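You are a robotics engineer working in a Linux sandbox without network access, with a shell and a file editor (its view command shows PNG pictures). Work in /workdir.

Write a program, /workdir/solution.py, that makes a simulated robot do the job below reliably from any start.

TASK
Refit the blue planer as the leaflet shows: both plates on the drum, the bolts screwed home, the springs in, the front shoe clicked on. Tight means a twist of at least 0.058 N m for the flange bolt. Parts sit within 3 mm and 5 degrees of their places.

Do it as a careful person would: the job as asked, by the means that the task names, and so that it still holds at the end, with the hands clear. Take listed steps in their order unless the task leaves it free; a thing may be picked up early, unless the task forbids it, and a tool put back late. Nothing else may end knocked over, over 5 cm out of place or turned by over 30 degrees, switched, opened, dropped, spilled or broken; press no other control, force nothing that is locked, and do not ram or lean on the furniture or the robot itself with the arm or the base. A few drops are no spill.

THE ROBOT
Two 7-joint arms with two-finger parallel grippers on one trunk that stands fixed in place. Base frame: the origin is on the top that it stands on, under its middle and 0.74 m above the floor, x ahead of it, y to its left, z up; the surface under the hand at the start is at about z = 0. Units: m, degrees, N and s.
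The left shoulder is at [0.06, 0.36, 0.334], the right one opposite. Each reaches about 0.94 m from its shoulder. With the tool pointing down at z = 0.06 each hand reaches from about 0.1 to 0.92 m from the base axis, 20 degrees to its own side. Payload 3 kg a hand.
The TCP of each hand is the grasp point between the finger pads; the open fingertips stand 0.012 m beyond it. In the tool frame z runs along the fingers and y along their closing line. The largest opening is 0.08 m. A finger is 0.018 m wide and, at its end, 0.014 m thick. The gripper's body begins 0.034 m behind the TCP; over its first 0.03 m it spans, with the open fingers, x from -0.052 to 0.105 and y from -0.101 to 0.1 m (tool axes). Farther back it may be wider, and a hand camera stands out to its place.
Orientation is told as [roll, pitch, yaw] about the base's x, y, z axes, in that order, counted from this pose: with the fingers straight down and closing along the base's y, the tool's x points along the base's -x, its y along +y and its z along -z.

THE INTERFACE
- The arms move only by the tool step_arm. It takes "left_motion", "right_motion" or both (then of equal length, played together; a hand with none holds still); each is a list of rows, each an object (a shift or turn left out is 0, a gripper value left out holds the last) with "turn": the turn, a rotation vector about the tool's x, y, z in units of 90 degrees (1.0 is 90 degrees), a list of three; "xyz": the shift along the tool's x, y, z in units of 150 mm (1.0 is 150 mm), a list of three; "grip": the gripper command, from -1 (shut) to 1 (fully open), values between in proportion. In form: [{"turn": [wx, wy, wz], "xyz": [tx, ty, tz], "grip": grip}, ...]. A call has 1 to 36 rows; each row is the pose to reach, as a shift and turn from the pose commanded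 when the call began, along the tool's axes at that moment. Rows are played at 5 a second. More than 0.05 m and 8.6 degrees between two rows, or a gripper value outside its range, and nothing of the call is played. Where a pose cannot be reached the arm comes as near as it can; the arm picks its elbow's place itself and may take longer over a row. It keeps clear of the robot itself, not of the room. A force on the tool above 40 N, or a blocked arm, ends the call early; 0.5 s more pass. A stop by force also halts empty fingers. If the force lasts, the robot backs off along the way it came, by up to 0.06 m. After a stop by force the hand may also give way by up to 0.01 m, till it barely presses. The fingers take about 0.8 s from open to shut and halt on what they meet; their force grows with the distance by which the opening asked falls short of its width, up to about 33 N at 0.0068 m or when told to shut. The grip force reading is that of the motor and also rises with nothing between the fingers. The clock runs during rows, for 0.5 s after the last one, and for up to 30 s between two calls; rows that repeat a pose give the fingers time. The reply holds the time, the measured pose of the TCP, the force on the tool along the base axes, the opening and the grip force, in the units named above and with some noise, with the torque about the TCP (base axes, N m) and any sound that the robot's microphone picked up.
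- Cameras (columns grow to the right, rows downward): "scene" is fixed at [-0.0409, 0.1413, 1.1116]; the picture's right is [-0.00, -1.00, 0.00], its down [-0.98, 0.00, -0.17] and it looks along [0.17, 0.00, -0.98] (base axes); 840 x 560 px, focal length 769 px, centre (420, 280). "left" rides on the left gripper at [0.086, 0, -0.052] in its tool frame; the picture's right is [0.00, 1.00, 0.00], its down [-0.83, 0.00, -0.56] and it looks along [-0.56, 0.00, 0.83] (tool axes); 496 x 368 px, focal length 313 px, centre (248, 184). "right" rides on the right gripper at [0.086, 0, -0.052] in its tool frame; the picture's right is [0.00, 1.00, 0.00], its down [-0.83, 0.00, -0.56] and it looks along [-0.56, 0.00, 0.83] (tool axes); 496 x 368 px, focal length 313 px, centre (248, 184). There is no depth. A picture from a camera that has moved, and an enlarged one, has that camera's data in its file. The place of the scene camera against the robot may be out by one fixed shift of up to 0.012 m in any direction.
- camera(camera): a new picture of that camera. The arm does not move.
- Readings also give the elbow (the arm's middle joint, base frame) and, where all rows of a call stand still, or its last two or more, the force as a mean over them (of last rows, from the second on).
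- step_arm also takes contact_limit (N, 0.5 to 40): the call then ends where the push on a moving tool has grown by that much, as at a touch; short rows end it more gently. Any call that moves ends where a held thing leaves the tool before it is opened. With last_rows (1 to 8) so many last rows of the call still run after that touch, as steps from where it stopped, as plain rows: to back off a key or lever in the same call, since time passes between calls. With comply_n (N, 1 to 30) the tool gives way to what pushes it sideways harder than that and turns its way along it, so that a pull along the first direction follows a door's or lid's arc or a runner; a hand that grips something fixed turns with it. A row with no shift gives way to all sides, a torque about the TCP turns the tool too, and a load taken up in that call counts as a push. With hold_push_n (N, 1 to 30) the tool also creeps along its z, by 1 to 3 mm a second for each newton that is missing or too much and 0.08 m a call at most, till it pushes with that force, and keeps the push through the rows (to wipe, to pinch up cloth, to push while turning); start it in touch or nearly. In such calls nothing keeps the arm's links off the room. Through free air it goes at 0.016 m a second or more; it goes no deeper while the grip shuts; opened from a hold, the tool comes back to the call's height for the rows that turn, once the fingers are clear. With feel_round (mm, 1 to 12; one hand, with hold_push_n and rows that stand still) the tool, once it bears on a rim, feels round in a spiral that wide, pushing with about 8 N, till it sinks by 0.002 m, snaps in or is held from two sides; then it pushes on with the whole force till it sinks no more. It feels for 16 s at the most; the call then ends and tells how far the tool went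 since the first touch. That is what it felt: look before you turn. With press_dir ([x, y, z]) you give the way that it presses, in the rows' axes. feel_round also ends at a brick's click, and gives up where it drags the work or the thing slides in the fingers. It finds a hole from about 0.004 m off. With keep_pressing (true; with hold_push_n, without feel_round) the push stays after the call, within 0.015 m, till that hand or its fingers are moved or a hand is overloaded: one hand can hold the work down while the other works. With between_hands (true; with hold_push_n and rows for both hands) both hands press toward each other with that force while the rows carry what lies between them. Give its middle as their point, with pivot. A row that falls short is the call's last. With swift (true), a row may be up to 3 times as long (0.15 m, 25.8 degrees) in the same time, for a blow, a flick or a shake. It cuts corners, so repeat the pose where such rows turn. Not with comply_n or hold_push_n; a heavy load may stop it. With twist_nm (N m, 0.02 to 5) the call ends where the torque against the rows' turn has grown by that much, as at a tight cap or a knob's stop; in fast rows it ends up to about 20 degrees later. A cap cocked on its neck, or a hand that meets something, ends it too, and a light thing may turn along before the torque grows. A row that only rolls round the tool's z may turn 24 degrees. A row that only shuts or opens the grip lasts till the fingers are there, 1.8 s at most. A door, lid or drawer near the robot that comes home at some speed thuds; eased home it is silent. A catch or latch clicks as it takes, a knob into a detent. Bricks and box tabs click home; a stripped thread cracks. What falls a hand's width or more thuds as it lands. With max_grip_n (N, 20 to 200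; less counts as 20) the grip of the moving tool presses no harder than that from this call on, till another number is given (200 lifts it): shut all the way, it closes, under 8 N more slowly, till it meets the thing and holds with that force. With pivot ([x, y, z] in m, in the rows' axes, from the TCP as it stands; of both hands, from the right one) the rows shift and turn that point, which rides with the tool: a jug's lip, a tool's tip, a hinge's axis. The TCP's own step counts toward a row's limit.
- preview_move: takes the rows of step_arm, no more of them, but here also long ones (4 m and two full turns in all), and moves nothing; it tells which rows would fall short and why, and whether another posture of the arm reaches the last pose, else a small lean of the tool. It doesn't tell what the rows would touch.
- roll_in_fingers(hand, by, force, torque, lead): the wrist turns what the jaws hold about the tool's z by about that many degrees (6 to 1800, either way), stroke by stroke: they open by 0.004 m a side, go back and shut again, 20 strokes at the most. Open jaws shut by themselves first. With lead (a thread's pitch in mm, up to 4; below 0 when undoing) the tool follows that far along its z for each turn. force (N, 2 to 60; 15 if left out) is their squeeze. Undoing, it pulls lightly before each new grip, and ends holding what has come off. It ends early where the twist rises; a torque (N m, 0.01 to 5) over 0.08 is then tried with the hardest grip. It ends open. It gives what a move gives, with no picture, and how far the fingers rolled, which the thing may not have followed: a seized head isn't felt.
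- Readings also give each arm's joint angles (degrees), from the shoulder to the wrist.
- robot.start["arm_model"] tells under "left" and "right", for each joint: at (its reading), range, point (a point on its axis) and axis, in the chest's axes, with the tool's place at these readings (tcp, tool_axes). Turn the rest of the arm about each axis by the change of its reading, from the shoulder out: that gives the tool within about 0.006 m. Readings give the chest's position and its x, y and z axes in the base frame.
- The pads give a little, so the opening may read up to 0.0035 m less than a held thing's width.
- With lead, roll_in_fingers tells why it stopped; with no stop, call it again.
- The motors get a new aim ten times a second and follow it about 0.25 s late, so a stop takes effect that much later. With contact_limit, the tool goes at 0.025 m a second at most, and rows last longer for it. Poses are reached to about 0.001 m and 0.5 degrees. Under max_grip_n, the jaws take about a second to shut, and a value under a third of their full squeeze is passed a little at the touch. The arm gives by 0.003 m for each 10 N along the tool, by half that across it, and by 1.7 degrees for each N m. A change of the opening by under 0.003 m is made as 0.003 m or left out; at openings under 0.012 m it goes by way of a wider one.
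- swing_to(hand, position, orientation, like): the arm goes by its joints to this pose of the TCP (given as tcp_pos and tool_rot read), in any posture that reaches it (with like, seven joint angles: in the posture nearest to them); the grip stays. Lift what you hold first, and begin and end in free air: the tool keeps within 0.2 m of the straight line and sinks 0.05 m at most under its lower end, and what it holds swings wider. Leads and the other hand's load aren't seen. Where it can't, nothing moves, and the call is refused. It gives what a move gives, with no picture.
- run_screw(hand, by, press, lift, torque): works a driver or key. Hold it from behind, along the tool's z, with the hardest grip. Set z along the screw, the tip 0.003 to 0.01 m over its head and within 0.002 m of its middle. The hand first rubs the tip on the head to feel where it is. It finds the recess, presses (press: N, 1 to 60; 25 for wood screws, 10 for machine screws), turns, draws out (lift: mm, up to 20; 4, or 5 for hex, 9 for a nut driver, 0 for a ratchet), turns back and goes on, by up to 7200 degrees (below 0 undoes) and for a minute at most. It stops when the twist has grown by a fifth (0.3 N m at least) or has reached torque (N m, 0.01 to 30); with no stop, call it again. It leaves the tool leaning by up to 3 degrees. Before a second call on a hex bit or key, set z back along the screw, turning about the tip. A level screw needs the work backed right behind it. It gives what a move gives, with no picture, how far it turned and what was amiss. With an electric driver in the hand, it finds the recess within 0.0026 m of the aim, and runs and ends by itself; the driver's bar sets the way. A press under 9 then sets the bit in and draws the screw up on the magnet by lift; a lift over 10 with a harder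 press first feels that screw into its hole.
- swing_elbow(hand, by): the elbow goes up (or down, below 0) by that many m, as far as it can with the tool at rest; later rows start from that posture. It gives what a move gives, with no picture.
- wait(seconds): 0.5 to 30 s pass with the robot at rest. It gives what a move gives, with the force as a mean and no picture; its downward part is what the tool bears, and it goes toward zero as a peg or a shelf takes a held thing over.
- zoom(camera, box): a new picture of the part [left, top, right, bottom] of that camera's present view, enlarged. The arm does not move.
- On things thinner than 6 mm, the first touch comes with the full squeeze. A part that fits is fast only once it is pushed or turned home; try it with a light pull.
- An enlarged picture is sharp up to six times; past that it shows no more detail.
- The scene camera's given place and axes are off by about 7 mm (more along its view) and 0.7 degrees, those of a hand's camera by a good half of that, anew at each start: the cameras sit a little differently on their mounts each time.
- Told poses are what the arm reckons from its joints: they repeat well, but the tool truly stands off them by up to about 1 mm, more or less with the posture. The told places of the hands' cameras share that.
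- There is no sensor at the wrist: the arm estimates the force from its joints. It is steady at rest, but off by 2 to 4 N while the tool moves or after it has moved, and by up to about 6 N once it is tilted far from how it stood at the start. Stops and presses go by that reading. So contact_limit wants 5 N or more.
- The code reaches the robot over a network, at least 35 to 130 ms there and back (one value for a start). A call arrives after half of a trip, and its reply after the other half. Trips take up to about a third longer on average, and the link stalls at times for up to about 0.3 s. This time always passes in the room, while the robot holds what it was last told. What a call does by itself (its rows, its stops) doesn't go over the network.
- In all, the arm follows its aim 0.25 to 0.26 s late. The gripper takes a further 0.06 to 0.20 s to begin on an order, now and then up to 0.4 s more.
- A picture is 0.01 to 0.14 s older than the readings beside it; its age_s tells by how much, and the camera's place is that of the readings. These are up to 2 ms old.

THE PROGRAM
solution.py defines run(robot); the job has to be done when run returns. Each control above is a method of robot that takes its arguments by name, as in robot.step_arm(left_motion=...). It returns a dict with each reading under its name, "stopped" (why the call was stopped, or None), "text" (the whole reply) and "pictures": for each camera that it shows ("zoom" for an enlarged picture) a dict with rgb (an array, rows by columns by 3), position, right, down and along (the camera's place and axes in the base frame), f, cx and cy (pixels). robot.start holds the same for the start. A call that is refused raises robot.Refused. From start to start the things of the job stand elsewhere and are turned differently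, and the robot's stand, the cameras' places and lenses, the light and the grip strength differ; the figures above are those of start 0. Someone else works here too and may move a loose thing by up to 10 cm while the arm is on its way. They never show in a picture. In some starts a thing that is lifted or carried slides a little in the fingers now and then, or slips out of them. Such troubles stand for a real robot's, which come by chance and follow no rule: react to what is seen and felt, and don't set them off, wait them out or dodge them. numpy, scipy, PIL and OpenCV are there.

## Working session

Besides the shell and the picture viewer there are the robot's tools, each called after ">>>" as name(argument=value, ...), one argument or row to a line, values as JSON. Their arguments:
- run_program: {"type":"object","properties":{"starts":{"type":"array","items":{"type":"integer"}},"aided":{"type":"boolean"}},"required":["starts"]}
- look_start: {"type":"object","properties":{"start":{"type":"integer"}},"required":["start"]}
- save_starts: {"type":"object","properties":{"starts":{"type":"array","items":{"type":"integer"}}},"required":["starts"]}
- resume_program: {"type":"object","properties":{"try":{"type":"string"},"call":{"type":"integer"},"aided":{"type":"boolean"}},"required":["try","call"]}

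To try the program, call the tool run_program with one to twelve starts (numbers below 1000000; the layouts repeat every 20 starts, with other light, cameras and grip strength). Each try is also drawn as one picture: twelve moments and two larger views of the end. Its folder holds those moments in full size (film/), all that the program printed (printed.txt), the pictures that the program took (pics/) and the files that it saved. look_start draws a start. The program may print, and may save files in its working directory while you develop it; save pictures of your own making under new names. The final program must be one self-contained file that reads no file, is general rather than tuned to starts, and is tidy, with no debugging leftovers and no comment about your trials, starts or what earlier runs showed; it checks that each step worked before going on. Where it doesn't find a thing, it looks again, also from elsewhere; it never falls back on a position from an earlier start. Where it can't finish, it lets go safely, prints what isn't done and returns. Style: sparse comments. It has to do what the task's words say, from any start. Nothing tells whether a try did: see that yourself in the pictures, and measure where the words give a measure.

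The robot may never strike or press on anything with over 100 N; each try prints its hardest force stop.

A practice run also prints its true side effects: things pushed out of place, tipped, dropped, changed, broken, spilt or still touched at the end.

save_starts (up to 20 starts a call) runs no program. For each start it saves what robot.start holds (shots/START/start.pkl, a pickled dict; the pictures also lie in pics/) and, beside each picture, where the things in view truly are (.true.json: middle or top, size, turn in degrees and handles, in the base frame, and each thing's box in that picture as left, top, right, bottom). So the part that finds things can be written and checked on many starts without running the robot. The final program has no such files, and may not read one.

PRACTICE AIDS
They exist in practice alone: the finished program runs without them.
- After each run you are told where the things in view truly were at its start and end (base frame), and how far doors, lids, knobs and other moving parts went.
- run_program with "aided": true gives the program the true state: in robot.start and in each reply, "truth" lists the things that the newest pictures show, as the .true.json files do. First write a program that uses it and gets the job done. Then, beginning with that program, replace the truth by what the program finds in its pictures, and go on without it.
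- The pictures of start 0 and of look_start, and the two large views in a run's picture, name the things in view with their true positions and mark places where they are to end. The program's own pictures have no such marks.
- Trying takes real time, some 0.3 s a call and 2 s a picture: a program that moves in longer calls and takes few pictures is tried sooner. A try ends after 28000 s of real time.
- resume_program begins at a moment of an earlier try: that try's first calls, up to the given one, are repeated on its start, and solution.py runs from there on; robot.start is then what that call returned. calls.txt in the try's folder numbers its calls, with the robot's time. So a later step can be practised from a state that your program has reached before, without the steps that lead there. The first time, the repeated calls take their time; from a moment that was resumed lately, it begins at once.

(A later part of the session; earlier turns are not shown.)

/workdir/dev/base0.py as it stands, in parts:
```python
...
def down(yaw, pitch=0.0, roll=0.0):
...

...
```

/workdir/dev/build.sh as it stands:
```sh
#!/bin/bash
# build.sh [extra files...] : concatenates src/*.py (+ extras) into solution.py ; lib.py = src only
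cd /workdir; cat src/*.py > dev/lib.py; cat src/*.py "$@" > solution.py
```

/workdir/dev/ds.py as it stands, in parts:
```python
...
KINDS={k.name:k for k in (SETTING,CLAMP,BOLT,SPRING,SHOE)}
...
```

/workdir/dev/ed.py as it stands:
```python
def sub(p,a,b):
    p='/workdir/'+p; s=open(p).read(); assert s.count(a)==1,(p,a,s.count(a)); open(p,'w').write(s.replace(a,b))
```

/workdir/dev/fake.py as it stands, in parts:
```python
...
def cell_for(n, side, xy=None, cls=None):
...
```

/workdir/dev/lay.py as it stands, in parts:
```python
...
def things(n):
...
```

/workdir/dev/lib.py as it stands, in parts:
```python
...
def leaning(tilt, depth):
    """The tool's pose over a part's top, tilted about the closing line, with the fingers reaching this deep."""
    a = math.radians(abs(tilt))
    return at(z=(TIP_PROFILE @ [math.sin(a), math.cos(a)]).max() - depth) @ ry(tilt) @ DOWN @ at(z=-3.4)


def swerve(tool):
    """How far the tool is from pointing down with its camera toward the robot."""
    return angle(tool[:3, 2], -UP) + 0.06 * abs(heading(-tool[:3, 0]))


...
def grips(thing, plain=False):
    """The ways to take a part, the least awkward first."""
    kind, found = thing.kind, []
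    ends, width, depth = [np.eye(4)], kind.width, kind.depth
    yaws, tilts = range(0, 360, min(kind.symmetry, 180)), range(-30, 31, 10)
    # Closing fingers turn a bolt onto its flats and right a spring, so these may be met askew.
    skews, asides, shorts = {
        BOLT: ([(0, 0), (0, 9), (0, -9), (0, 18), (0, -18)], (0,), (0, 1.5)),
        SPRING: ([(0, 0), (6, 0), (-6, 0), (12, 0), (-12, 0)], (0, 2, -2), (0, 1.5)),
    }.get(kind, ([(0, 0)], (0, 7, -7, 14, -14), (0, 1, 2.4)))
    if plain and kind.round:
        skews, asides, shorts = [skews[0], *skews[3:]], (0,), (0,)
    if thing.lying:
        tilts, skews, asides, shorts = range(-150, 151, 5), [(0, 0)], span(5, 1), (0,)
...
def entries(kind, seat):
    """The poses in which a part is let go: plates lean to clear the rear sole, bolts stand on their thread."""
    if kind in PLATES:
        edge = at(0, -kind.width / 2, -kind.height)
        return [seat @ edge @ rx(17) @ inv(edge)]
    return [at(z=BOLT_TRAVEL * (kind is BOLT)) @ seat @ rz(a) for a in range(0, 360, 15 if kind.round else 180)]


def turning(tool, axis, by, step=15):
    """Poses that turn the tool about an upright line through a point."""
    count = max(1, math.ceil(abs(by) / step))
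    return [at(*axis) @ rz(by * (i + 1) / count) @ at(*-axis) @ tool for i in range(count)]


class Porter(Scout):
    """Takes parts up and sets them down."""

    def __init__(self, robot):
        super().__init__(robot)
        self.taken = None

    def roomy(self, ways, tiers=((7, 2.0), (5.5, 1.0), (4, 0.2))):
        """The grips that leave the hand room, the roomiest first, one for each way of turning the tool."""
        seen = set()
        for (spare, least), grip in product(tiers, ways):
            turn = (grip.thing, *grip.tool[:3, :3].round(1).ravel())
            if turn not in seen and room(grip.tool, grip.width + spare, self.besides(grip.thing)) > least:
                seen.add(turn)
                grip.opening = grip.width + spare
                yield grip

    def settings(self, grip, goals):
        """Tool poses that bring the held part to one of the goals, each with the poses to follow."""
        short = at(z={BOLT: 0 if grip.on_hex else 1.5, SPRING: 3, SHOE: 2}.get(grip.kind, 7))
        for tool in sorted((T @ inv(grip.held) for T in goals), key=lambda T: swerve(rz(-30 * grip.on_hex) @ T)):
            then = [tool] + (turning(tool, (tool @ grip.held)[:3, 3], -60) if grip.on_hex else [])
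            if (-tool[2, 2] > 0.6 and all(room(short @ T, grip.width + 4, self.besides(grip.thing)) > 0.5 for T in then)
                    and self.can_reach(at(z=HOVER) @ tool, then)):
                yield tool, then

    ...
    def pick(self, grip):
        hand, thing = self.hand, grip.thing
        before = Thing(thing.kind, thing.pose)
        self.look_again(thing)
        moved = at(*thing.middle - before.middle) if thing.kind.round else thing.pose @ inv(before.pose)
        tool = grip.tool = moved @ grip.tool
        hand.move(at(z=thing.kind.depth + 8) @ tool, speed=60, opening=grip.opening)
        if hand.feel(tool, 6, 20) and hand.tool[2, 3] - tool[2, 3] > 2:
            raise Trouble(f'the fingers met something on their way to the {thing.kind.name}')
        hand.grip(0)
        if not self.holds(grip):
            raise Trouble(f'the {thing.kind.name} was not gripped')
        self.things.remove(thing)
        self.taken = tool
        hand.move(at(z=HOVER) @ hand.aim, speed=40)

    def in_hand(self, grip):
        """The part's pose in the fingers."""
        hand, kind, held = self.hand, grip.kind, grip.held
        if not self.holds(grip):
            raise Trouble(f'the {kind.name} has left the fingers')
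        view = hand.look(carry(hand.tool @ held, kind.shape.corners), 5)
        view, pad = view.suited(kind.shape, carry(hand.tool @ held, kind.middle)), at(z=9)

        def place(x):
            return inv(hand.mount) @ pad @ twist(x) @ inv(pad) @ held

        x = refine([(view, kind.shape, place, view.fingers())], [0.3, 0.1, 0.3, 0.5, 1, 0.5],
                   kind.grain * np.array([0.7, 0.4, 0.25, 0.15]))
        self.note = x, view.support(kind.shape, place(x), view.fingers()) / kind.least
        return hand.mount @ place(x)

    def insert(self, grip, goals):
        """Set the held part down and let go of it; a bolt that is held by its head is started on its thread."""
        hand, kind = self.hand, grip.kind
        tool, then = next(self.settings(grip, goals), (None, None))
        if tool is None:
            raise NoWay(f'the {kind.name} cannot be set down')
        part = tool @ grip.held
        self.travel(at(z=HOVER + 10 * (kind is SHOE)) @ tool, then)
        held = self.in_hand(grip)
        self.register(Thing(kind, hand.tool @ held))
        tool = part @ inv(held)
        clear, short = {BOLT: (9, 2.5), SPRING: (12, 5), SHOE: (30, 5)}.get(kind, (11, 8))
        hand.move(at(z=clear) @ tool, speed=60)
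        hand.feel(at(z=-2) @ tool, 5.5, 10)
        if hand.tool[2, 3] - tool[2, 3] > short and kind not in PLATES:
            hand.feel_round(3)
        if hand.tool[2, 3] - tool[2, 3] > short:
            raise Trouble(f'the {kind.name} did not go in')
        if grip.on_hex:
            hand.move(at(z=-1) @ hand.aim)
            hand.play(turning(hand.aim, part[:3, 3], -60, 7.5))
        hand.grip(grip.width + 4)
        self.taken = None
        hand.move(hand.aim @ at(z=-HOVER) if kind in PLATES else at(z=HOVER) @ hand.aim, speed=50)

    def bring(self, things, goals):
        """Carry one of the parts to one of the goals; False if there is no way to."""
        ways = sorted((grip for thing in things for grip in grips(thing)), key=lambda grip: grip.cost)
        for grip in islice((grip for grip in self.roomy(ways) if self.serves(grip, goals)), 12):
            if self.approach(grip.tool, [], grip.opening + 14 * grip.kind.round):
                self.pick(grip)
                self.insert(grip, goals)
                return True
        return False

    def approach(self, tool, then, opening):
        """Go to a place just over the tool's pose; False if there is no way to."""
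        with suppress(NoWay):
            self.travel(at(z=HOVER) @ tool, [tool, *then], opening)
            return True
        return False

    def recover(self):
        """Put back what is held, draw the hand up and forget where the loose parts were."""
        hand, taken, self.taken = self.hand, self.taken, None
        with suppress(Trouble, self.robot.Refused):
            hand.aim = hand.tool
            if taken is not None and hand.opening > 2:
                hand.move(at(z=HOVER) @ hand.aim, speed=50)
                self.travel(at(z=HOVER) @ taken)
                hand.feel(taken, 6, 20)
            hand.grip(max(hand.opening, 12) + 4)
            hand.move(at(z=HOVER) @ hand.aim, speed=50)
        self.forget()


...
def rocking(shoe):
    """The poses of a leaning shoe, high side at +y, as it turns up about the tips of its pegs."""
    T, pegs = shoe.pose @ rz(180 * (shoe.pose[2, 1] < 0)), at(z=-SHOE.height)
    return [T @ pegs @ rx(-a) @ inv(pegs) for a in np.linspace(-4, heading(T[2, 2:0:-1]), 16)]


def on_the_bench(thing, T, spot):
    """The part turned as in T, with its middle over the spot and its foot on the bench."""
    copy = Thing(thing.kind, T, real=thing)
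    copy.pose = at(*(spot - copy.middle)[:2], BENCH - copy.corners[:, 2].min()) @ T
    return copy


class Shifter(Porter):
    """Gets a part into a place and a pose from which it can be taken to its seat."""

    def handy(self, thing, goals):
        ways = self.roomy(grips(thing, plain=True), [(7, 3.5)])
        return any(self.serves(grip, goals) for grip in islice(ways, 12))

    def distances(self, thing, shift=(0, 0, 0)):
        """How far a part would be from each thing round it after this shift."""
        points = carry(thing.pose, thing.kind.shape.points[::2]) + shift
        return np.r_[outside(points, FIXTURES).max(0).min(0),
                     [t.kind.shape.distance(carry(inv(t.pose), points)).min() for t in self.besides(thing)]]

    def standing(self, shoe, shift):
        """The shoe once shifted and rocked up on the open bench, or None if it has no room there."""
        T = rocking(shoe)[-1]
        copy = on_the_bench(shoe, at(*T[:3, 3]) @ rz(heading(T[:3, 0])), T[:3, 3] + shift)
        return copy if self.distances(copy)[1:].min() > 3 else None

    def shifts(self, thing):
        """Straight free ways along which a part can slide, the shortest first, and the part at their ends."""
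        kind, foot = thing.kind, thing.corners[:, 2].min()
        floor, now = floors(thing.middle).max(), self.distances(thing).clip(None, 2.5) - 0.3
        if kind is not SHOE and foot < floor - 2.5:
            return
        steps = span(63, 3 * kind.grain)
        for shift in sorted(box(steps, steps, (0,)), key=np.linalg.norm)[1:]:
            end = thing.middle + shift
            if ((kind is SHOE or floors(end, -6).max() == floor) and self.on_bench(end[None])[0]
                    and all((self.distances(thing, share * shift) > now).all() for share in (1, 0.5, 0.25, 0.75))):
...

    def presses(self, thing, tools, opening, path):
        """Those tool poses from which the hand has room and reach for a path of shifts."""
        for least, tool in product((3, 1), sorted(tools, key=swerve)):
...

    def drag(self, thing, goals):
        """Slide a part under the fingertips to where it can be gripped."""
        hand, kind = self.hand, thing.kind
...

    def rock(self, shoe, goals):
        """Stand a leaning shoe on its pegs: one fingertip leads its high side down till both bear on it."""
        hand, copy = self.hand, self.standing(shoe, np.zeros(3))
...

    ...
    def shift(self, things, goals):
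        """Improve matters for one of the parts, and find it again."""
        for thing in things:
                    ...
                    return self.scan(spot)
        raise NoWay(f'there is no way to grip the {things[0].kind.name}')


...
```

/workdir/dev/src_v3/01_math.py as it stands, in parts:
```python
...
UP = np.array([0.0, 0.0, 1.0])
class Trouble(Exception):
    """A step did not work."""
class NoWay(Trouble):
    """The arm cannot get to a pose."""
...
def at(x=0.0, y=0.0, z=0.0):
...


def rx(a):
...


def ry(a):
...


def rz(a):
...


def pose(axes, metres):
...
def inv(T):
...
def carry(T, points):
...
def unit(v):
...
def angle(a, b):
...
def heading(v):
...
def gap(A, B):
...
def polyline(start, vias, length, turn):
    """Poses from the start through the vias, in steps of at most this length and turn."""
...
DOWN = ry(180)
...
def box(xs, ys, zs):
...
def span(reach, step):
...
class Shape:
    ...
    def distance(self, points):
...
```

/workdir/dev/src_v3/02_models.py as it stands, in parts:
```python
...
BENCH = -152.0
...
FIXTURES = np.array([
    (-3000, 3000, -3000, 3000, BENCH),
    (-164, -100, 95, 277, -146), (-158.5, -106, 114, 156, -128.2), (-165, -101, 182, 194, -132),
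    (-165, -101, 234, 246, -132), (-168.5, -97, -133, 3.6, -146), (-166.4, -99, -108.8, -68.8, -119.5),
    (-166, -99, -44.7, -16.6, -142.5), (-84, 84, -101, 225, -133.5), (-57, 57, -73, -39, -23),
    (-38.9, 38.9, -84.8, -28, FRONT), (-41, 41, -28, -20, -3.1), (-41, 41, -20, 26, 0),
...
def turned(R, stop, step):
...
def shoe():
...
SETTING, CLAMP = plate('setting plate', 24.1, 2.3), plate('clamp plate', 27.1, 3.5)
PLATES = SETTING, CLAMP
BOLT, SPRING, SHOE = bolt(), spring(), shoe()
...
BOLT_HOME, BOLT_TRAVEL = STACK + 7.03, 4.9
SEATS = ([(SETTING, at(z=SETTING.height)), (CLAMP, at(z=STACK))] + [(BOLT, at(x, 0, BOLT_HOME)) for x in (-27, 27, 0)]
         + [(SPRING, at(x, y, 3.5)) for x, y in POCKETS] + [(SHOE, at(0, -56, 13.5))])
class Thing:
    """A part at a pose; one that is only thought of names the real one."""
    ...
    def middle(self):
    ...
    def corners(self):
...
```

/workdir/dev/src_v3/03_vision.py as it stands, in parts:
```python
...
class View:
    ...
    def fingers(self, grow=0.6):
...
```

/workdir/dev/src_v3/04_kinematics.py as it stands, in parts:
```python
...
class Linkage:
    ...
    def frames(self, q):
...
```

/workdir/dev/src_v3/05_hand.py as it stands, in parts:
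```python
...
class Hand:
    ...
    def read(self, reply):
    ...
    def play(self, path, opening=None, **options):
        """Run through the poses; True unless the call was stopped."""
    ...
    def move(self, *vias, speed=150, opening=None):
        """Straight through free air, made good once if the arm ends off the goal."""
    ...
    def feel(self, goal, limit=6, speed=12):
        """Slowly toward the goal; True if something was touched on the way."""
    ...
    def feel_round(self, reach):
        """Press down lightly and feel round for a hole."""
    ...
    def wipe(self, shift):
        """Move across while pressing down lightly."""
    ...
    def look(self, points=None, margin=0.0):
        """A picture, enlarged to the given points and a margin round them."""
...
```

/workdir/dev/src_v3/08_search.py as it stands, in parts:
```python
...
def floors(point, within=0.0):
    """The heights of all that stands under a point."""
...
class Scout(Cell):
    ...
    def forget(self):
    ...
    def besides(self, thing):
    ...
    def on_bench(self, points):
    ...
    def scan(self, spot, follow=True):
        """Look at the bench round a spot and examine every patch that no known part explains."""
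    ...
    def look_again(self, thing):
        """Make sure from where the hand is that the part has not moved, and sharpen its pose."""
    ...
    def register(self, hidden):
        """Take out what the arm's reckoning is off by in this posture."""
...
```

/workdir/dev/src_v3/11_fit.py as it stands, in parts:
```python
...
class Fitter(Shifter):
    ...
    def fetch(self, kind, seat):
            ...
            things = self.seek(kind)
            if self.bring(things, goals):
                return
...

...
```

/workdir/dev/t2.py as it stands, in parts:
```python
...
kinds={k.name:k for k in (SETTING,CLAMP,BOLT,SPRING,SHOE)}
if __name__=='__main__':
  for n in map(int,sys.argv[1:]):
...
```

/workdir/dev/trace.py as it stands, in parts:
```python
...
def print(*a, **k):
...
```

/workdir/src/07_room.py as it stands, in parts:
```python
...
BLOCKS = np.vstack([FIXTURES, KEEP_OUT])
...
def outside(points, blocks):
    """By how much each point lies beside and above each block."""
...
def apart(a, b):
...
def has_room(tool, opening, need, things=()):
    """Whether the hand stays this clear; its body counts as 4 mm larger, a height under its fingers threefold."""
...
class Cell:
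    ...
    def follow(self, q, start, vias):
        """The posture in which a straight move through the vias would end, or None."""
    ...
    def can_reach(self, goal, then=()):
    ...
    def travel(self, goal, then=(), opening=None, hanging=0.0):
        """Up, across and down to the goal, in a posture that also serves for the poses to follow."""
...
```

```bash
cd /workdir && cat > src/09_work.py <<'E'


# ---------------------------------------------------------------- ways to hold the parts

TIP_PROFILE = np.array([(8.8, 3.6), (7.4, 7.1), (3.8, 8.6)])
HOVER, SPREAD, TIGHT = 32, 23.4, 0.1


def leaning(tilt, depth):
    """The tool's pose over a part's top, tilted about the closing line, with the fingers reaching this deep."""
    a = math.radians(abs(tilt))
    return at(z=(TIP_PROFILE @ [math.sin(a), math.cos(a)]).max() - depth) @ ry(tilt) @ DOWN @ at(z=-3.4)


def swerve(tool):
    """How far the tool is from pointing down with its camera toward the robot."""
    return math.degrees(math.acos(min(1.0, -tool[2, 2]))) + 0.06 * abs(heading(-tool[:3, 0]))


class Hold:
    """The tool's pose on a part as the fingers meet it, and the part's pose and width in the shut hand."""

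    def __init__(self, tool, width, cost, skew=np.eye(4), plain=True):
        self.meets, self.held, self.width, self.cost, self.plain = skew @ tool, inv(tool), width, cost, plain
        self.on_hex = width == BOLT.width


def top_holds(kind, skews=((0, 0),), asides=(0, 7, -7, 14, -14), shorts=(0, 1, 2.4), yaws=(0,)):
    """Closing fingers turn a bolt onto its flats and right a spring, so these may be met askew."""
    return [Hold(rz(yaw) @ at(x=aside) @ leaning(tilt, kind.depth - short), kind.width,
                 0.5 * abs(tilt) + abs(roll) + 0.3 * abs(spin) + 30 * abs(aside) / kind.radius + 6 * short,
                 rz(spin) @ at(z=-3) @ rx(roll) @ at(z=3), not (aside or short and kind.round))
            for yaw, tilt, (roll, spin), aside, short in product(yaws, range(-40, 41, 10), skews, asides, shorts)]


def side_holds(width, z, most):
    """A round part is pinched at this height near the ends of the fingers, from any side."""
    return [Hold(at(z=z) @ ry(tilt) @ DOWN @ at(z=-7.6), width, 30 + 0.25 * abs(tilt)) for tilt in span(most, 5)]


HOLDS = {
    **{kind: top_holds(kind, yaws=(0, 180)) for kind in PLATES},
    BOLT: top_holds(BOLT, [(0, spin) for spin in span(18, 9)], (0,), (0, 1.5)) + side_holds(14, -6.6, 180),
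    SPRING: top_holds(SPRING, [(roll, 0) for roll in span(12, 6)], (0, 2, -2), (0, 1.5)) + side_holds(14, -2.8, 120),
    SHOE: top_holds(SHOE) + [Hold(at(33 * np.sign(tilt), 0, -8.3) @ rx(180) @ leaning(tilt, 7), SHOE.width, 30)
                             for tilt in span(50, 5) if tilt]}


def likenesses(thing, on_hex):
    """Turns of a part that make no difference to a hold."""
    if not thing.kind.round or on_hex:
        return turned(np.eye(4), 360, thing.kind.symmetry)
    ends = [np.eye(4)] + [at(z=-SPRING.height) @ rx(180)] * (thing.kind is SPRING)
    return [end @ rz(a + heading((thing.pose @ end)[2] if thing.tilt > 3 else (thing.pose @ end)[0] * [1, -1, 1, 1]))
            for end in ends for a in range(0, 360, 15)]


class Grip:
    """A hold on a given part, which is turned by one of its likenesses."""

    def __init__(self, thing, hold, likeness):
        self.thing, self.kind, self.hold, self.likeness = thing, thing.kind, hold, likeness
        self.tool, self.opening = thing.pose @ likeness @ hold.meets, hold.width
        self.cost = hold.cost + 0.3 * swerve(self.tool) + 50 * abs(self.tool[2, 1])


def grips(thing, plain=False):
    """The ways to take a part, the least awkward first."""
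    found = []
    for on_hex in (False, True):
        holds = [hold for hold in HOLDS[thing.kind] if hold.on_hex == on_hex and (hold.plain or not plain)]
        for likeness in likenesses(thing, on_hex) if holds else ():
            rises = (thing.pose @ likeness)[2] @ np.array([hold.meets for hold in holds])
            found += [Grip(thing, holds[i], likeness) for i in np.flatnonzero((rises[:, 2] < -0.55) & (abs(rises[:, 1]) < 0.5))]
    return sorted(found, key=lambda grip: grip.cost)


class Goals:
    """Poses to bring a part to, on its seat or on the bench, and which holds are known to serve for that."""

    def __init__(self, kind, poses, seated=False):
        self.kind, self.poses, self.seated, self.served = kind, poses, seated, {}


def entries(kind, seat):
    """The poses in which a part is let go: plates lean to clear the rear sole, bolts stand on their thread."""
    edge = at(0, -kind.width / 2, -kind.height)
    if kind in PLATES:
        return Goals(kind, [seat @ edge @ rx(17) @ inv(edge)], True)
    return Goals(kind, turned_on(at(z=BOLT_TRAVEL * (kind is BOLT)) @ seat, 15 if kind.round else 180), True)


def turned_on(T, step):
    return [T @ rz(a) for a in range(0, 360, step)]


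def turning(tool, axis, by, step=15):
    """Poses that turn the tool about an upright line through a point."""
    count = max(1, math.ceil(abs(by) / step))
    return [at(*axis) @ rz(by * (i + 1) / count) @ at(*-axis) @ tool for i in range(count)]


# ---------------------------------------------------------------- handling the parts

class Porter(Scout):
    """Takes parts up and sets them down."""

    def __init__(self, robot):
        super().__init__(robot)
        self.taken = None

    def roomy(self, ways, tiers=((7, 2.0), (5.5, 1.0), (4, 0.2))):
        """The grips that leave the hand room, the roomiest first, one for each way of turning the tool."""
        seen = set()
        for (spare, need), grip in product(tiers, ways):
            turn = (grip.thing, *grip.tool[:3, :3].round(1).ravel())
            if turn not in seen and has_room(grip.tool, grip.hold.width + spare, need, self.besides(grip.thing)):
                seen.add(turn)
                grip.opening = grip.hold.width + spare
                yield grip

    def settings(self, thing, hold, goals):
        """Tool poses that bring the held part to one of the goals, each with the poses to follow."""
        screws = hold.on_hex and goals.seated
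        short = at(z={BOLT: 0 if screws else 1.8, SPRING: 3, SHOE: 2}.get(thing.kind, 7))
        tools = [tool for tool in np.array(goals.poses) @ inv(hold.held) if tool[2, 2] < -0.25]
        for tool in sorted(tools, key=lambda T: swerve(rz(-30 * screws) @ T)):
            then = [tool] + (turning(tool, (tool @ hold.held)[:3, 3], -60) if screws else [])
            if (all(has_room(short @ T, hold.width + 4, 0.5, self.besides(thing)) for T in then)
                    and self.can_reach(at(z=HOVER) @ tool, then)):
                yield tool, then

    def serves(self, grip, goals):
        key = grip.hold.held.tobytes()
        if key not in goals.served:
            goals.served[key] = any(self.settings(grip.thing, grip.hold, goals))
        return goals.served[key]

    def within_reach(self, grip):
        return self.can_reach(at(z=HOVER) @ grip.tool, [grip.tool])

    def holds(self, hold):
        return -3.5 < self.hand.opening - hold.width < 1.5

    def pick(self, grip):
        hand, thing = self.hand, grip.thing
        before = Thing(thing.kind, thing.pose)
        self.look_again(thing)
        moved = at(*thing.middle - before.middle) if thing.kind.round else thing.pose @ inv(before.pose)
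        tool = moved @ grip.tool
        hand.move(at(z=thing.kind.depth + 8) @ tool, speed=60, opening=grip.opening)
        if hand.feel(tool, 6, 20) and hand.tool[2, 3] - tool[2, 3] > 2:
            raise Trouble(f'the fingers met something on their way to the {thing.kind.name}')
        hand.grip(0)
        if not self.holds(grip.hold):
            raise Trouble(f'the {thing.kind.name} was not gripped')
        self.things.remove(thing)
        self.taken = tool
        hand.move(at(z=HOVER) @ hand.aim, speed=40)

    def in_hand(self, grip, held):
        """The part's pose in the fingers, where it may have slid from the pose last known."""
        hand, kind = self.hand, grip.kind
        if not self.holds(grip.hold):
            raise Trouble(f'the {kind.name} has left the fingers')
        held = held @ inv(grip.likeness)
        view = hand.look(carry(hand.tool @ held, kind.shape.corners), 8)
        held, self.note = between_fingers(kind, view, held)
        return held @ grip.likeness

    def present(self, grip, hold, goals):
        """Bring the held part over one of the goals, and give that."""
        tool, then = next(self.settings(grip.thing, hold, goals), (None, None))
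        if tool is None:
            raise NoWay(f'the {grip.kind.name} cannot be set down')
        hanging = tool[2, 3] - carry(tool @ hold.held, grip.kind.shape.corners)[:, 2].min()
        self.travel(at(z=HOVER + 10 * (grip.kind is SHOE)) @ tool, then, hanging=hanging)
        return tool @ hold.held

    def let_go(self, kind):
        hand, self.taken = self.hand, None
        hand.grip(hand.opening + 5)
        hand.move(hand.aim @ at(z=-HOVER) if kind in PLATES else at(z=HOVER) @ hand.aim, speed=50)

    def set_down(self, grip, goals):
        hand = self.hand
        tool = self.present(grip, grip.hold, goals) @ inv(grip.hold.held)
        hand.move(at(z=10) @ tool, speed=60)
        hand.feel(tool, 5.5, 10)
        self.let_go(grip.kind)

    def insert(self, grip, goals):
        """Set the held part on its seat and let go of it; a bolt that is held by its head is started on its thread."""
        hand, kind, hold = self.hand, grip.kind, grip.hold
        clear, short = {BOLT: (9, 2.5), SPRING: (12, 5), SHOE: (30, 5)}.get(kind, (11, 8))
        for _ in range(4):
            part = self.present(grip, hold, goals)
            expected, hold = hold, Hold(inv(self.in_hand(grip, hold.held)), hold.width, 0)
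            if gap(hold.held, expected.held)[1] > 6:
                continue
            self.register(Thing(kind, hand.tool @ hold.held))
            tool = part @ inv(hold.held)
            hand.move(at(z=clear) @ tool, speed=60)
            hand.feel(at(z=-2) @ tool, 5.5, 10)
            if hand.tool[2, 3] - tool[2, 3] > short and kind not in PLATES:
                hand.feel_round(3)
            if hand.tool[2, 3] - tool[2, 3] < short:
                if hold.on_hex and swerve(tool) < 15:
                    hand.move(at(z=-1) @ hand.aim)
                    hand.play(turning(hand.aim, part[:3, 3], -60, 7.5))
                return self.let_go(kind)
        raise Trouble(f'the {kind.name} did not go in')

    def bring(self, things, goals):
        """Carry one of the parts to one of the goals; False if there is no way to."""
        ways = sorted((grip for thing in things for grip in grips(thing)), key=lambda grip: grip.cost)
        for grip in islice((g for g in self.roomy(ways) if self.serves(g, goals) and self.within_reach(g)), 12):
            if self.approach(grip.tool, [], grip.opening + 14 * grip.kind.round):
                self.pick(grip)
                (self.insert if goals.seated else self.set_down)(grip, goals)
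                return True
        return False

    def approach(self, tool, then, opening):
        """Go to a place just over the tool's pose; False if there is no way to."""
        with suppress(NoWay):
            self.travel(at(z=HOVER) @ tool, [tool, *then], opening)
            return True
        return False

    def recover(self):
        """Put back what is held, draw the hand up and forget where the loose parts were."""
        hand, taken, self.taken = self.hand, self.taken, None
        with suppress(Trouble, self.robot.Refused):
            hand.aim = hand.tool
            if taken is not None and hand.opening > 2:
                hand.move(at(z=HOVER) @ hand.aim, speed=50)
                self.travel(at(z=HOVER) @ taken)
                hand.feel(taken, 6, 20)
            hand.grip(max(hand.opening, 12) + 4)
            hand.move(at(z=HOVER) @ hand.aim, speed=50)
        self.forget()
E
cat > src/10_shift.py <<'E'


# ---------------------------------------------------------------- parts that lie awkwardly

# Tilts at which a part stays on the bench, each with the tilts from which it falls there.
STANDS = {SETTING: {0: (0, 15, -15)}, CLAMP: {0: (0, 15, -15)}, BOLT: {67: (67, 78), 102: (102, 118)},
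          SPRING: {0: (0, 16), 90: (90,)}, SHOE: {0: (0,), 56: (56, 78), 180: (180,)}}


def rocking(shoe):
    """The poses of a leaning shoe, high side at +y, as it turns up about the tips of its pegs."""
    T, pegs = shoe.pose @ rz(180 * (shoe.pose[2, 1] < 0)), at(z=-SHOE.height)
    return [T @ pegs @ rx(-a) @ inv(pegs) for a in np.linspace(-4, heading(T[2, 2:0:-1]), 16)]


def on_the_bench(thing, T, spot):
    """The part turned as in T, with its middle over the spot and its foot on the bench."""
    copy = Thing(thing.kind, T, real=thing)
    copy.pose = at(*(spot - copy.middle)[:2], BENCH - copy.corners[:, 2].min()) @ T
    return copy


class Shifter(Porter):
    """Gets a part into a place and a pose from which it can be taken to its seat."""

    def handy(self, thing, goals=None):
        """Whether a part could be gripped with ease, and then be brought to the goals."""
        others = self.besides(thing)
        ways = (grip for grip in grips(thing, plain=True)
                if has_room(at(z=1) @ grip.tool, grip.hold.width + 7, 3.5, others)
                and (goals is None or self.serves(grip, goals)))
        return any(map(self.within_reach, islice(ways, 8)))

    def distances(self, thing, shift=(0, 0, 0)):
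        """How far a part would be from each thing round it after this shift."""
        points = carry(thing.pose, thing.kind.shape.points[::2]) + shift
        return np.r_[outside(points, FIXTURES).max(0).min(0),
                     [t.kind.shape.distance(carry(inv(t.pose), points)).min() for t in self.besides(thing)]]

    def clearings(self, thing):
        """Free places on the bench where the arm moves most easily, well apart."""
        spots = box(span(300, 25), span(350, 25), (BENCH,))
        spots, shoulder = spots[self.on_bench(spots)], self.hand.linkage.frames(self.hand.q)[0][1]
        tall = np.linalg.norm(outside(spots, BLOCKS[BLOCKS[:, 4] > -100])[:2].clip(0), axis=0).min(1)
        cost = abs(np.linalg.norm(spots[:, :2] - shoulder[:2], axis=1) - 470) - 2 * tall.clip(0, 125)
        cost += 2 * (260 - carry(inv(self.hand.linkage.base), spots)[:, 0]).clip(0)
        taken = []
        for spot in spots[cost.argsort()]:
            free = thing.kind.radius + 22
            if (floors(spot, free).max() == BENCH and all(np.linalg.norm(spot - other) > 110 for other in taken)
                    and all(np.linalg.norm(spot - t.middle) > free + t.kind.radius for t in self.besides(thing))):
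                taken.append(spot)
                yield spot

    def stations(self, thing, spot, goals):
        """The goals at a spot on the bench from which a part can go on to further goals."""
        kind, poses = thing.kind, []
        for (rest, tilts), yaw in product(STANDS[kind].items(), range(0, 360, 30)):
            if self.handy(on_the_bench(thing, rz(yaw) @ ry(rest), spot), goals):
                for tilt in tilts:
                    poses += turned_on(on_the_bench(thing, rz(yaw) @ ry(tilt), spot).pose, 360 if kind in PLATES else 180)
        return Goals(kind, poses)

    def lay(self, thing, seat):
        """Set a part down on the open bench so that it takes the fewest further grips to its seat."""
        if not any(map(self.within_reach, self.roomy(grips(thing)))):
            return None
        for spot in islice(self.clearings(thing), 3):
            goals = seat
            for _ in range(3):
                goals = self.stations(thing, spot, goals)
                if not goals.poses:
                    break
                if self.bring([thing], goals):
                    return spot
        return None

    def standing(self, shoe, shift):
        """The shoe once shifted and rocked up on the open bench, or None if it has no room there."""
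        T = rocking(shoe)[-1]
        copy = on_the_bench(shoe, at(*T[:3, 3]) @ rz(heading(T[:3, 0])), T[:3, 3] + shift)
        return copy if self.distances(copy)[1:].min() > 3 else None

    def shifts(self, thing):
        """Straight free ways along which a part can slide, the shortest first, and the part at their ends."""
        kind, foot = thing.kind, thing.corners[:, 2].min()
        floor, now = floors(thing.middle).max(), self.distances(thing).clip(None, 2.5) - 0.3
        if kind is not SHOE and foot < floor - 2.5:
            return
        steps = span(63, 3 * kind.grain)
        for shift in sorted(box(steps, steps, (0,)), key=np.linalg.norm)[1:]:
            end = thing.middle + shift
            if ((kind is SHOE or floors(end, -6).max() == floor) and self.on_bench(end[None])[0]
                    and all((self.distances(thing, share * shift) > now).all() for share in (1, 0.5, 0.25, 0.75))):
                copy = self.standing(thing, shift) if kind is SHOE else Thing(kind, at(*shift) @ thing.pose, real=thing)
                if copy:
                    yield shift, copy

    def presses(self, thing, tools, opening, path):
        """Those tool poses from which the hand has room and reach for a path of shifts."""
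        for need, tool in product((3, 1), sorted(tools, key=swerve)):
            poses = [at(*shift) @ tool for shift in path]
            if (all(has_room(T, opening, need, self.besides(thing)) for T in poses)
                    and self.can_reach(at(z=HOVER) @ poses[0], poses)):
                yield poses

    def drag(self, thing, goals):
        """Slide a part under the fingertips to where it can be gripped."""
        hand, kind = self.hand, thing.kind
        top, opening = np.r_[thing.middle[:2], thing.corners[:, 2].max()], 0
        yaws, asides = range(0, 360, 30), (0, 4, -4, 8, -8, 11, -11) if kind.round else (0,)
        if kind is SHOE:
            top, opening = (carry(rocking(thing)[1], (0, 29, 0)), 0) if thing.tilt > 20 else (thing.pose[:3, 3], SPREAD)
        for shift, copy in islice(self.shifts(thing), 150):
            if self.handy(copy, goals):
                tools = [at(*top - 4 * unit(shift)) @ rz(yaw) @ at(y=aside) @ leaning(tilt, 0)
                         for yaw, aside, tilt in product(yaws, asides, range(-30, 31, 10))]
                for poses in islice(self.presses(thing, tools, opening, [0 * shift, shift / 2, shift]), 3):
                    if self.approach(poses[0], poses[1:], opening):
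                        self.look_again(thing)
                        hand.move(at(z=4) @ poses[0], speed=40)
                        hand.feel(at(z=-3) @ poses[0], 6, 10)
                        way = shift + 3 * unit(shift)
                        if kind is SHOE:
                            hand.wipe(way)
                        else:
                            hand.play(polyline(hand.aim, [at(*T, -1.5) @ hand.aim for T in ((0, 0), way[:2])], 2, 3))
                        return thing.middle + shift
        return None

    def rock(self, shoe, goals):
        """Stand a leaning shoe on its pegs: one fingertip leads its high side down till both bear on it."""
        hand, copy = self.hand, self.standing(shoe, np.zeros(3))
        if not copy or not self.handy(copy, goals):
            return None
        turns = rocking(shoe)
        path = [carry(T, (0, 26, 0)) - carry(turns[-1], (0, 26, 0)) for T in turns]
        tools = [turns[-1] @ rz(yaw) @ leaning(tilt, 0) for yaw, tilt in product((0, 180), range(-30, 31, 10))]
        for poses in islice(self.presses(shoe, tools, SPREAD, path), 3):
            if self.approach(poses[0], poses[-1:], SPREAD):
                self.look_again(shoe)
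                hand.move(at(z=3) @ poses[0], speed=40)
                hand.play(poses + poses[-1:])
                hand.feel(at(z=-8) @ hand.aim, 6, 10)
                return copy.middle
        return None

    def shift(self, things, goals):
        """Improve matters for one of the parts, and find it again."""
        for thing in things:
            leans = thing.kind is SHOE and 20 < thing.tilt < 70
            for way in [self.lay] + [self.rock] * leans + [self.drag]:
                spot = way(thing, goals)
                if spot is not None:
                    self.hand.move(at(z=5) @ self.hand.aim, speed=10)
                    self.hand.move(at(z=HOVER) @ self.hand.aim, speed=50)
                    self.things = self.besides(thing)
                    return self.scan(spot)
        raise NoWay(f'there is no way to grip the {things[0].kind.name}')
E
cat >> src/03_vision.py <<'E'
E
cat > dev/t6.py <<'E'
# offline planning on the drop dataset: t6.py [kind] 
from fake import *
from ds import cases, odd, KINDS
import sys
class Done(Exception): pass
def simulate(c, thing, seat, log):
    """plan step by step, applying each planned move to the model"""
    kind = thing.kind
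    for step in range(5):
        goals = entries(kind, seat); t0 = time.time(); got = {}
        def approach(tool, then, opening):
            f = sys._getframe(1); got.update(name=f.f_code.co_name, tool=tool, loc=dict(f.f_locals)); raise Done
        c.approach = approach
        try: c.bring([thing], goals); c.shift([thing], goals)
        except NoWay: log.append('NOWAY[%.0f]' % (time.time() - t0)); return False
        except Done: pass
        L, lean = got['loc'], angle(got['tool'][:3, 2], -UP) * np.sign(got['tool'][2, 0])
        if got['name'] == 'bring':
            tool, _ = next(c.settings(thing, L['grip'].hold, L['goals']))
            part = Thing(kind, tool @ L['grip'].hold.held)
            txt = '%+.0f>%+.0f' % (lean, angle(tool[:3, 2], -UP) * np.sign(tool[2, 0]))
            if L['goals'].seated: log.append('seat %s o%.1f[%.0f]' % (txt, L['grip'].opening - L['grip'].hold.width, time.time() - t0)); return True
            rest = next(r for r, ts in STANDS[kind].items() if any(abs(abs(t) - part.tilt) < 1 for t in ts))
            z = part.pose[:3, 2]; yaw = heading(z) if 1 < part.tilt < 179 and kind not in PLATES else heading(part.pose[:3, 0])
            new = Thing(kind, on_the_bench(thing, rz(yaw) @ ry(rest), part.middle).pose)
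            log.append('lay %s t%d@%d,%d[%.0f]' % (txt, part.tilt, *part.middle[:2], time.time() - t0))
        else:
            new = Thing(kind, L['copy'].pose); log.append('%s %s[%.0f]' % (got['name'], L.get('shift', np.zeros(3))[:2], time.time() - t0))
        c.things = [t for t in c.things if t is not thing] + [new]; thing = new
    return False
def put(kind, tilt, yaw, xy):
    t = Thing(kind, rz(yaw) @ (rx(42) if tilt == 42 else ry(tilt)))
    p = np.array([*xy, 0.])
    t.pose = at(*(p - t.middle)[:2], floors(p).max() - t.corners[:, 2].min()) @ t.pose
    return t
def trial(n, kind, tilt, yaw, xy):
    k = [i for i, (q, s) in enumerate(SEATS) if q is kind][-1]
    for side in (['left', 'right'] if kind in (SPRING, SHOE) else ['right', 'left']):
        c = cell_for(n, side, cls=Fitter); thing = put(kind, tilt, yaw, xy)
        c.things = [thing] + [Thing(q, s) for q, s in SEATS[:k]] + [Thing(SHOE, at(-133, -89, -111.2))] * (kind is not SHOE)
        log = []; ok = simulate(c, thing, SEATS[k][1], log)
        print('%2d %-6s t%3d y%4d %-12s %-5s' % (n, kind.name[-6:], tilt, yaw, xy, side), ' | '.join(log), flush=True)
        if ok: return True
if __name__ == '__main__':
    rng = np.random.default_rng(int(sys.argv[2]) if len(sys.argv) > 2 else 0)
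    T = dict(bolt=[(BOLT, t, xy) for t, xy in ((180, (-184, 80)), (180, (-119, 64)), (102, (-107, 15)), (180, (-140, 15)), (180, (-225, 149)), (67, (56, -169)), (102, (-96, 92)), (102, (-130, 60)), (102, (-190, 150)), (67, (-120, 170)))],
             spring=[(SPRING, t, xy) for t, xy in ((90, (-72, -47)), (90, (-195, -17)), (90, (-18, -297)), (90, (148, -60)), (90, (221, -214)), (90, (-112, 56)), (0, (-78, -45)), (0, (-67, -41)), (90, (-37, -259)), (0, (-130, -57)), (90, (-130, -57)))],
             other=[(SHOE, 180, (-119, -182)), (SHOE, 180, (-30, -170)), (SHOE, 56, (-119, -182)), (SHOE, 42, (-119, -182)), (SETTING, 0, (-18, 54)), (CLAMP, 0, (-135, 50)), (SETTING, 0, (-190, 200)), (CLAMP, 0, (-20, 100))])
    for kind, tilt, xy in T[sys.argv[1]]:
        trial(int(rng.integers(20)), kind, tilt, int(rng.integers(360)) if xy != (-130, -57) else 0, xy)
E
dev/build.sh; (timeout 560 python dev/t6.py bolt > /tmp/a.txt 2>&1 & timeout 560 python dev/t6.py other > /tmp/b.txt 2>&1; wait); cat /tmp/a.txt /tmp/b.txt
```

```text
17 bolt   t180 y 229 (-184, 80)   right NOWAY[58]
17 bolt   t180 y 229 (-184, 80)   left  NOWAY[55]
10 bolt   t180 y  97 (-119, 64)   right NOWAY[25]
10 bolt   t180 y  97 (-119, 64)   left  lay -15>+47 t117@-75,-200[4] | lay -2>+22 t78@-75,-200[2] | seat +27>-40 o7.0[1]
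 6 bolt   t102 y  14 (-107, 15)   right NOWAY[5]
 6 bolt   t102 y  14 (-107, 15)   left  NOWAY[4]
 1 bolt   t180 y   5 (-140, 15)   right NOWAY[15]
 1 bolt   t180 y   5 (-140, 15)   left  NOWAY[15]
 3 bolt   t180 y 292 (-225, 149)  right lay -15>+47 t117@50,-200[11] | lay +7>-17 t78@50,-200[2] | seat -27>+40 o7.0[0]
12 bolt   t 67 y 328 (56, -169)   right lay +2>+2 t67@175,-125[3] | seat +27>-40 o7.0[1]
10 bolt   t102 y 218 (-96, 92)    right NOWAY[6]
10 bolt   t102 y 218 (-96, 92)    left  NOWAY[5]
19 bolt   t102 y 262 (-130, 60)   right NOWAY[5]
19 bolt   t102 y 262 (-130, 60)   left  NOWAY[5]
12 bolt   t102 y 195 (-190, 150)  right lay +2>+2 t101@175,-125[6] | lay +7>-17 t78@175,-125[3] | seat +27>-40 o7.0[1]
11 bolt   t 67 y 336 (-120, 170)  right NOWAY[1]
11 bolt   t 67 y 336 (-120, 170)  left  NOWAY[1]
17 t shoe t180 y 229 (-119, -182) left  drag [-12.   0.][1] | seat -10>-10 o7.0[0]
10 t shoe t180 y  97 (-30, -170)  left  drag [-12.   0.][50] | seat -0>-0 o7.0[0]
 6 t shoe t 56 y  14 (-119, -182) left  seat +16>-40 o7.0[0]
 1 t shoe t 42 y   5 (-119, -182) left  rock [0. 0.][0] | seat -0>-0 o7.0[0]
 3  plate t  0 y 292 (-18, 54)    right seat -0>-17 o5.5[0]
12  plate t  0 y 328 (-135, 50)   right seat -0>-17 o5.5[0]
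10  plate t  0 y 218 (-190, 200)  right drag [-22.5 -30. ][11] | seat +10>+20 o5.5[0]
19  plate t  0 y 262 (-20, 100)   right seat -0>-17 o5.5[0]
```

```bash
cd /workdir && python - <<'E'
import sys; sys.path.insert(0,'dev')
from ed import sub
p='src/09_work.py'
sub(p,"        self.on_hex = width == BOLT.width\n","        self.on_hex, self.least = width == BOLT.width, width - 3.5\n")
sub(p,"return -3.5 < self.hand.opening - hold.width < 1.5","return hold.least < self.hand.opening < hold.width + 1.5")
sub(p,'''class Goals:''','''def pinches(thing):
    """Ways to take a narrow part just as it lies; it may turn between the closing fingers."""
    shape, found = thing.kind.shape, []
    points = carry(thing.pose, np.vstack([shape.points, shape.corners]))
    for yaw in range(0, 360, 6):
        frame = at(*thing.middle) @ rz(yaw)
        x, y, z = carry(inv(frame), points).T
        for lean, short in product(range(-20, 61, 10), (1, 3)) if np.ptp(y) < 33 else ():
            tool = frame @ at(0, (y.min() + y.max()) / 2, z[abs(x) < 8].min() + short) @ leaning(lean, 0)
            hold = Hold(inv(thing.pose) @ tool, np.ptp(y), 4 * np.ptp(y) + 8 * short)
            hold.least = 2
            found.append(Grip(thing, hold, np.eye(4)))
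    return sorted(found, key=lambda grip: grip.cost)


class Goals:''')
sub(p,'''    def bring(self, things, goals):
        """Carry one of the parts to one of the goals; False if there is no way to."""
        ways = sorted((grip for thing in things for grip in grips(thing)), key=lambda grip: grip.cost)
        for grip in islice((g for g in self.roomy(ways) if self.serves(g, goals) and self.within_reach(g)), 12):
''','''    def bring(self, ways, goals):
        """Carry a part to one of the goals by the first of these grips that will do; False if none does."""
        for grip in islice((g for g in ways if self.serves(g, goals) and self.within_reach(g)), 12):
''')
sub(p,'''    def within_reach(self, grip):
        return self.can_reach(at(z=HOVER) @ grip.tool, [grip.tool])
''','''    def within_reach(self, grip):
        if grip.reachable is None:
            grip.reachable = self.can_reach(at(z=HOVER) @ grip.tool, [grip.tool])
        return grip.reachable
''')
sub(p,"self.tool, self.opening = thing.pose @ likeness @ hold.meets, hold.width","self.tool, self.opening, self.reachable = thing.pose @ likeness @ hold.meets, hold.width, None")
sub(p,'''        seen = set()
        for (spare, need), grip in product(tiers, ways):''','''        seen = set()
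        for (spare, need), grip in product(tiers, sorted(ways, key=lambda grip: grip.cost)):''')
sub(p,'''            found.append(Grip(thing, hold, np.eye(4)))
    return sorted(found, key=lambda grip: grip.cost)''','''            found.append(Grip(thing, hold, np.eye(4)))
    return found''')
p='src/10_shift.py'
s=open(p).read()
a=s.index('    def lay('); b=s.index('    def standing(')
s=s[:a]+'''    def lay(self, thing, seat):
        """Set a part down on the open bench so that it takes the fewest further grips to its seat."""
        ways = list(self.roomy(grips(thing)))
        for spot in islice(self.clearings(thing), 2) if any(map(self.within_reach, ways)) else ():
            goals = seat
            for _ in range(2):
                goals = self.stations(thing, spot, goals)
                if goals.poses and self.bring(ways, goals):
                    return spot
        return None

    def move_out(self, thing, _):
        """Take a part out of a tight corner as it lies."""
        ways = list(self.roomy(grips(thing) if thing.kind is SHOE else pinches(thing)))
        for spot in islice(self.clearings(thing), 3) if any(map(self.within_reach, ways)) else ():
            if np.linalg.norm((spot - thing.middle)[:2]) > 30:
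                poses = [on_the_bench(thing, rz(yaw) @ thing.pose, spot).pose for yaw in range(0, 360, 30)]
                if self.bring(ways, Goals(thing.kind, poses)):
                    return spot
        return None

'''+s[b:]
s=s.replace("for way in [self.lay] + [self.rock] * leans + [self.drag]:","for way in [self.lay] + [self.rock] * leans + [self.move_out] + [self.drag] * (thing.kind is not SHOE or thing.tilt < 70):")
open(p,'w').write(s)
sub('src/11_fit.py',"if self.bring(things, goals):","if self.bring(self.roomy(grip for thing in things for grip in grips(thing)), goals):")
p='dev/t6.py'
sub(p,"c.bring([thing], goals);","c.bring(c.roomy(grips(thing)), goals);")
sub(p,"rest = next(r for r, ts in STANDS[kind].items() if any(abs(abs(t) - part.tilt) < 1 for t in ts))","rest = next((r for r, ts in STANDS[kind].items() if any(abs(abs(t) - part.tilt) < 1 for t in ts)), part.tilt)")
sub(p,"log.append('lay %s t%d@%d,%d[%.0f]' % (txt,","log.append('%s %s t%d@%d,%d[%.0f]' % ('lay' if L['grip'].hold.least > 2 else 'out w%.0f' % L['grip'].hold.width, txt,")
E
dev/build.sh; (timeout 560 python dev/t6.py bolt > /tmp/a.txt 2>&1 & timeout 560 python dev/t6.py spring > /tmp/b.txt 2>&1; wait); cat /tmp/a.txt /tmp/b.txt
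```

```text
17 bolt   t180 y 229 (-184, 80)   right NOWAY[74]
17 bolt   t180 y 229 (-184, 80)   left  NOWAY[71]
Traceback (most recent call last):
  File "/workdir/dev/t6.py", line 50, in <module>
    trial(int(rng.integers(20)), kind, tilt, int(rng.integers(360)) if xy != (-130, -57) else 0, xy)
    ~~~~~^^^^^^^^^^^^^^^^^^^^^^^^^^^^^^^^^^^^^^^^^^^^^^^^^^^^^^^^^^^^^^^^^^^^^^^^^^^^^^^^^^^^^^^^^^^
  File "/workdir/dev/t6.py", line 41, in trial
    log = []; ok = simulate(c, thing, SEATS[k][1], log)
                   ~~~~~~~~^^^^^^^^^^^^^^^^^^^^^^^^^^^^
  File "/workdir/dev/t6.py", line 14, in simulate
    try: c.bring(c.roomy(grips(thing)), goals); c.shift([thing], goals)
                                                ~~~~~~~^^^^^^^^^^^^^^^^
  File "/workdir/dev/lib.py", line 1539, in shift
    spot = way(thing, goals)
  File "/workdir/dev/lib.py", line 1449, in lay
    goals = self.stations(thing, spot, goals)
  File "/workdir/dev/lib.py", line 1438, in stations
    if self.handy(on_the_bench(thing, rz(yaw) @ ry(rest), spot), goals):
       ~~~~~~~~~~^^^^^^^^^^^^^^^^^^^^^^^^^^^^^^^^^^^^^^^^^^^^^^^^^^^^^^
  File "/workdir/dev/lib.py", line 1411, in handy
    return any(map(self.within_reach, islice(ways, 8)))
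  File "/workdir/dev/lib.py", line 1410, in <genexpr>
    and (goals is None or self.serves(grip, goals)))
                          ~~~~~~~~~~~^^^^^^^^^^^^^
  File "/workdir/dev/lib.py", line 1272, in serves
    goals.served[key] = any(self.settings(grip.thing, grip.hold, goals))
                        ~~~^^^^^^^^^^^^^^^^^^^^^^^^^^^^^^^^^^^^^^^^^^^^^
  File "/workdir/dev/lib.py", line 1262, in settings
    tools = [tool for tool in np.array(goals.poses) @ inv(hold.held) if tool[2, 2] < -0.25]
                              ~~~~~~~~~~~~~~~~~~~~~~^~~~~~~~~~~~~~~~
ValueError: matmul: Input operand 1 has a mismatch in its core dimension 0, with gufunc signature (n?,k),(k,m?)->(n?,m?) (size 4 is different from 0)
17 spring t 90 y 229 (-72, -47)   left  NOWAY[6]
17 spring t 90 y 229 (-72, -47)   right NOWAY[6]
10 spring t 90 y  97 (-195, -17)  left  lay -10>-10 t90@-75,-200[5] | seat +20>-70 o7.0[1]
 6 spring t 90 y  14 (-18, -297)  left  out w17 +20>+20 t90@-99,-200[1] | seat +20>-70 o7.0[1]
 1 spring t 90 y   5 (148, -60)   left  out w17 -0>-0 t90@-100,-200[1] | seat +20>-70 o7.0[1]
 3 spring t 90 y 292 (221, -214)  left  seat -25>+65 o7.0[0]
12 spring t 90 y 328 (-112, 56)   left  seat -20>+70 o7.0[0]
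10 spring t  0 y 218 (-78, -45)   left  NOWAY[33]
10 spring t  0 y 218 (-78, -45)   right NOWAY[32]
19 spring t  0 y 262 (-67, -41)   left  NOWAY[27]
19 spring t  0 y 262 (-67, -41)   right NOWAY[27]
12 spring t 90 y 195 (-37, -259)  left  out w16 -20>-20 t90@-24,350[6] | seat +20>-70 o7.0[1]
11 spring t  0 y   0 (-130, -57)  left  NOWAY[21]
11 spring t  0 y   0 (-130, -57)  right NOWAY[18]
18 spring t 90 y   0 (-130, -57)  left  NOWAY[4]
18 spring t 90 y   0 (-130, -57)  right NOWAY[5]
```

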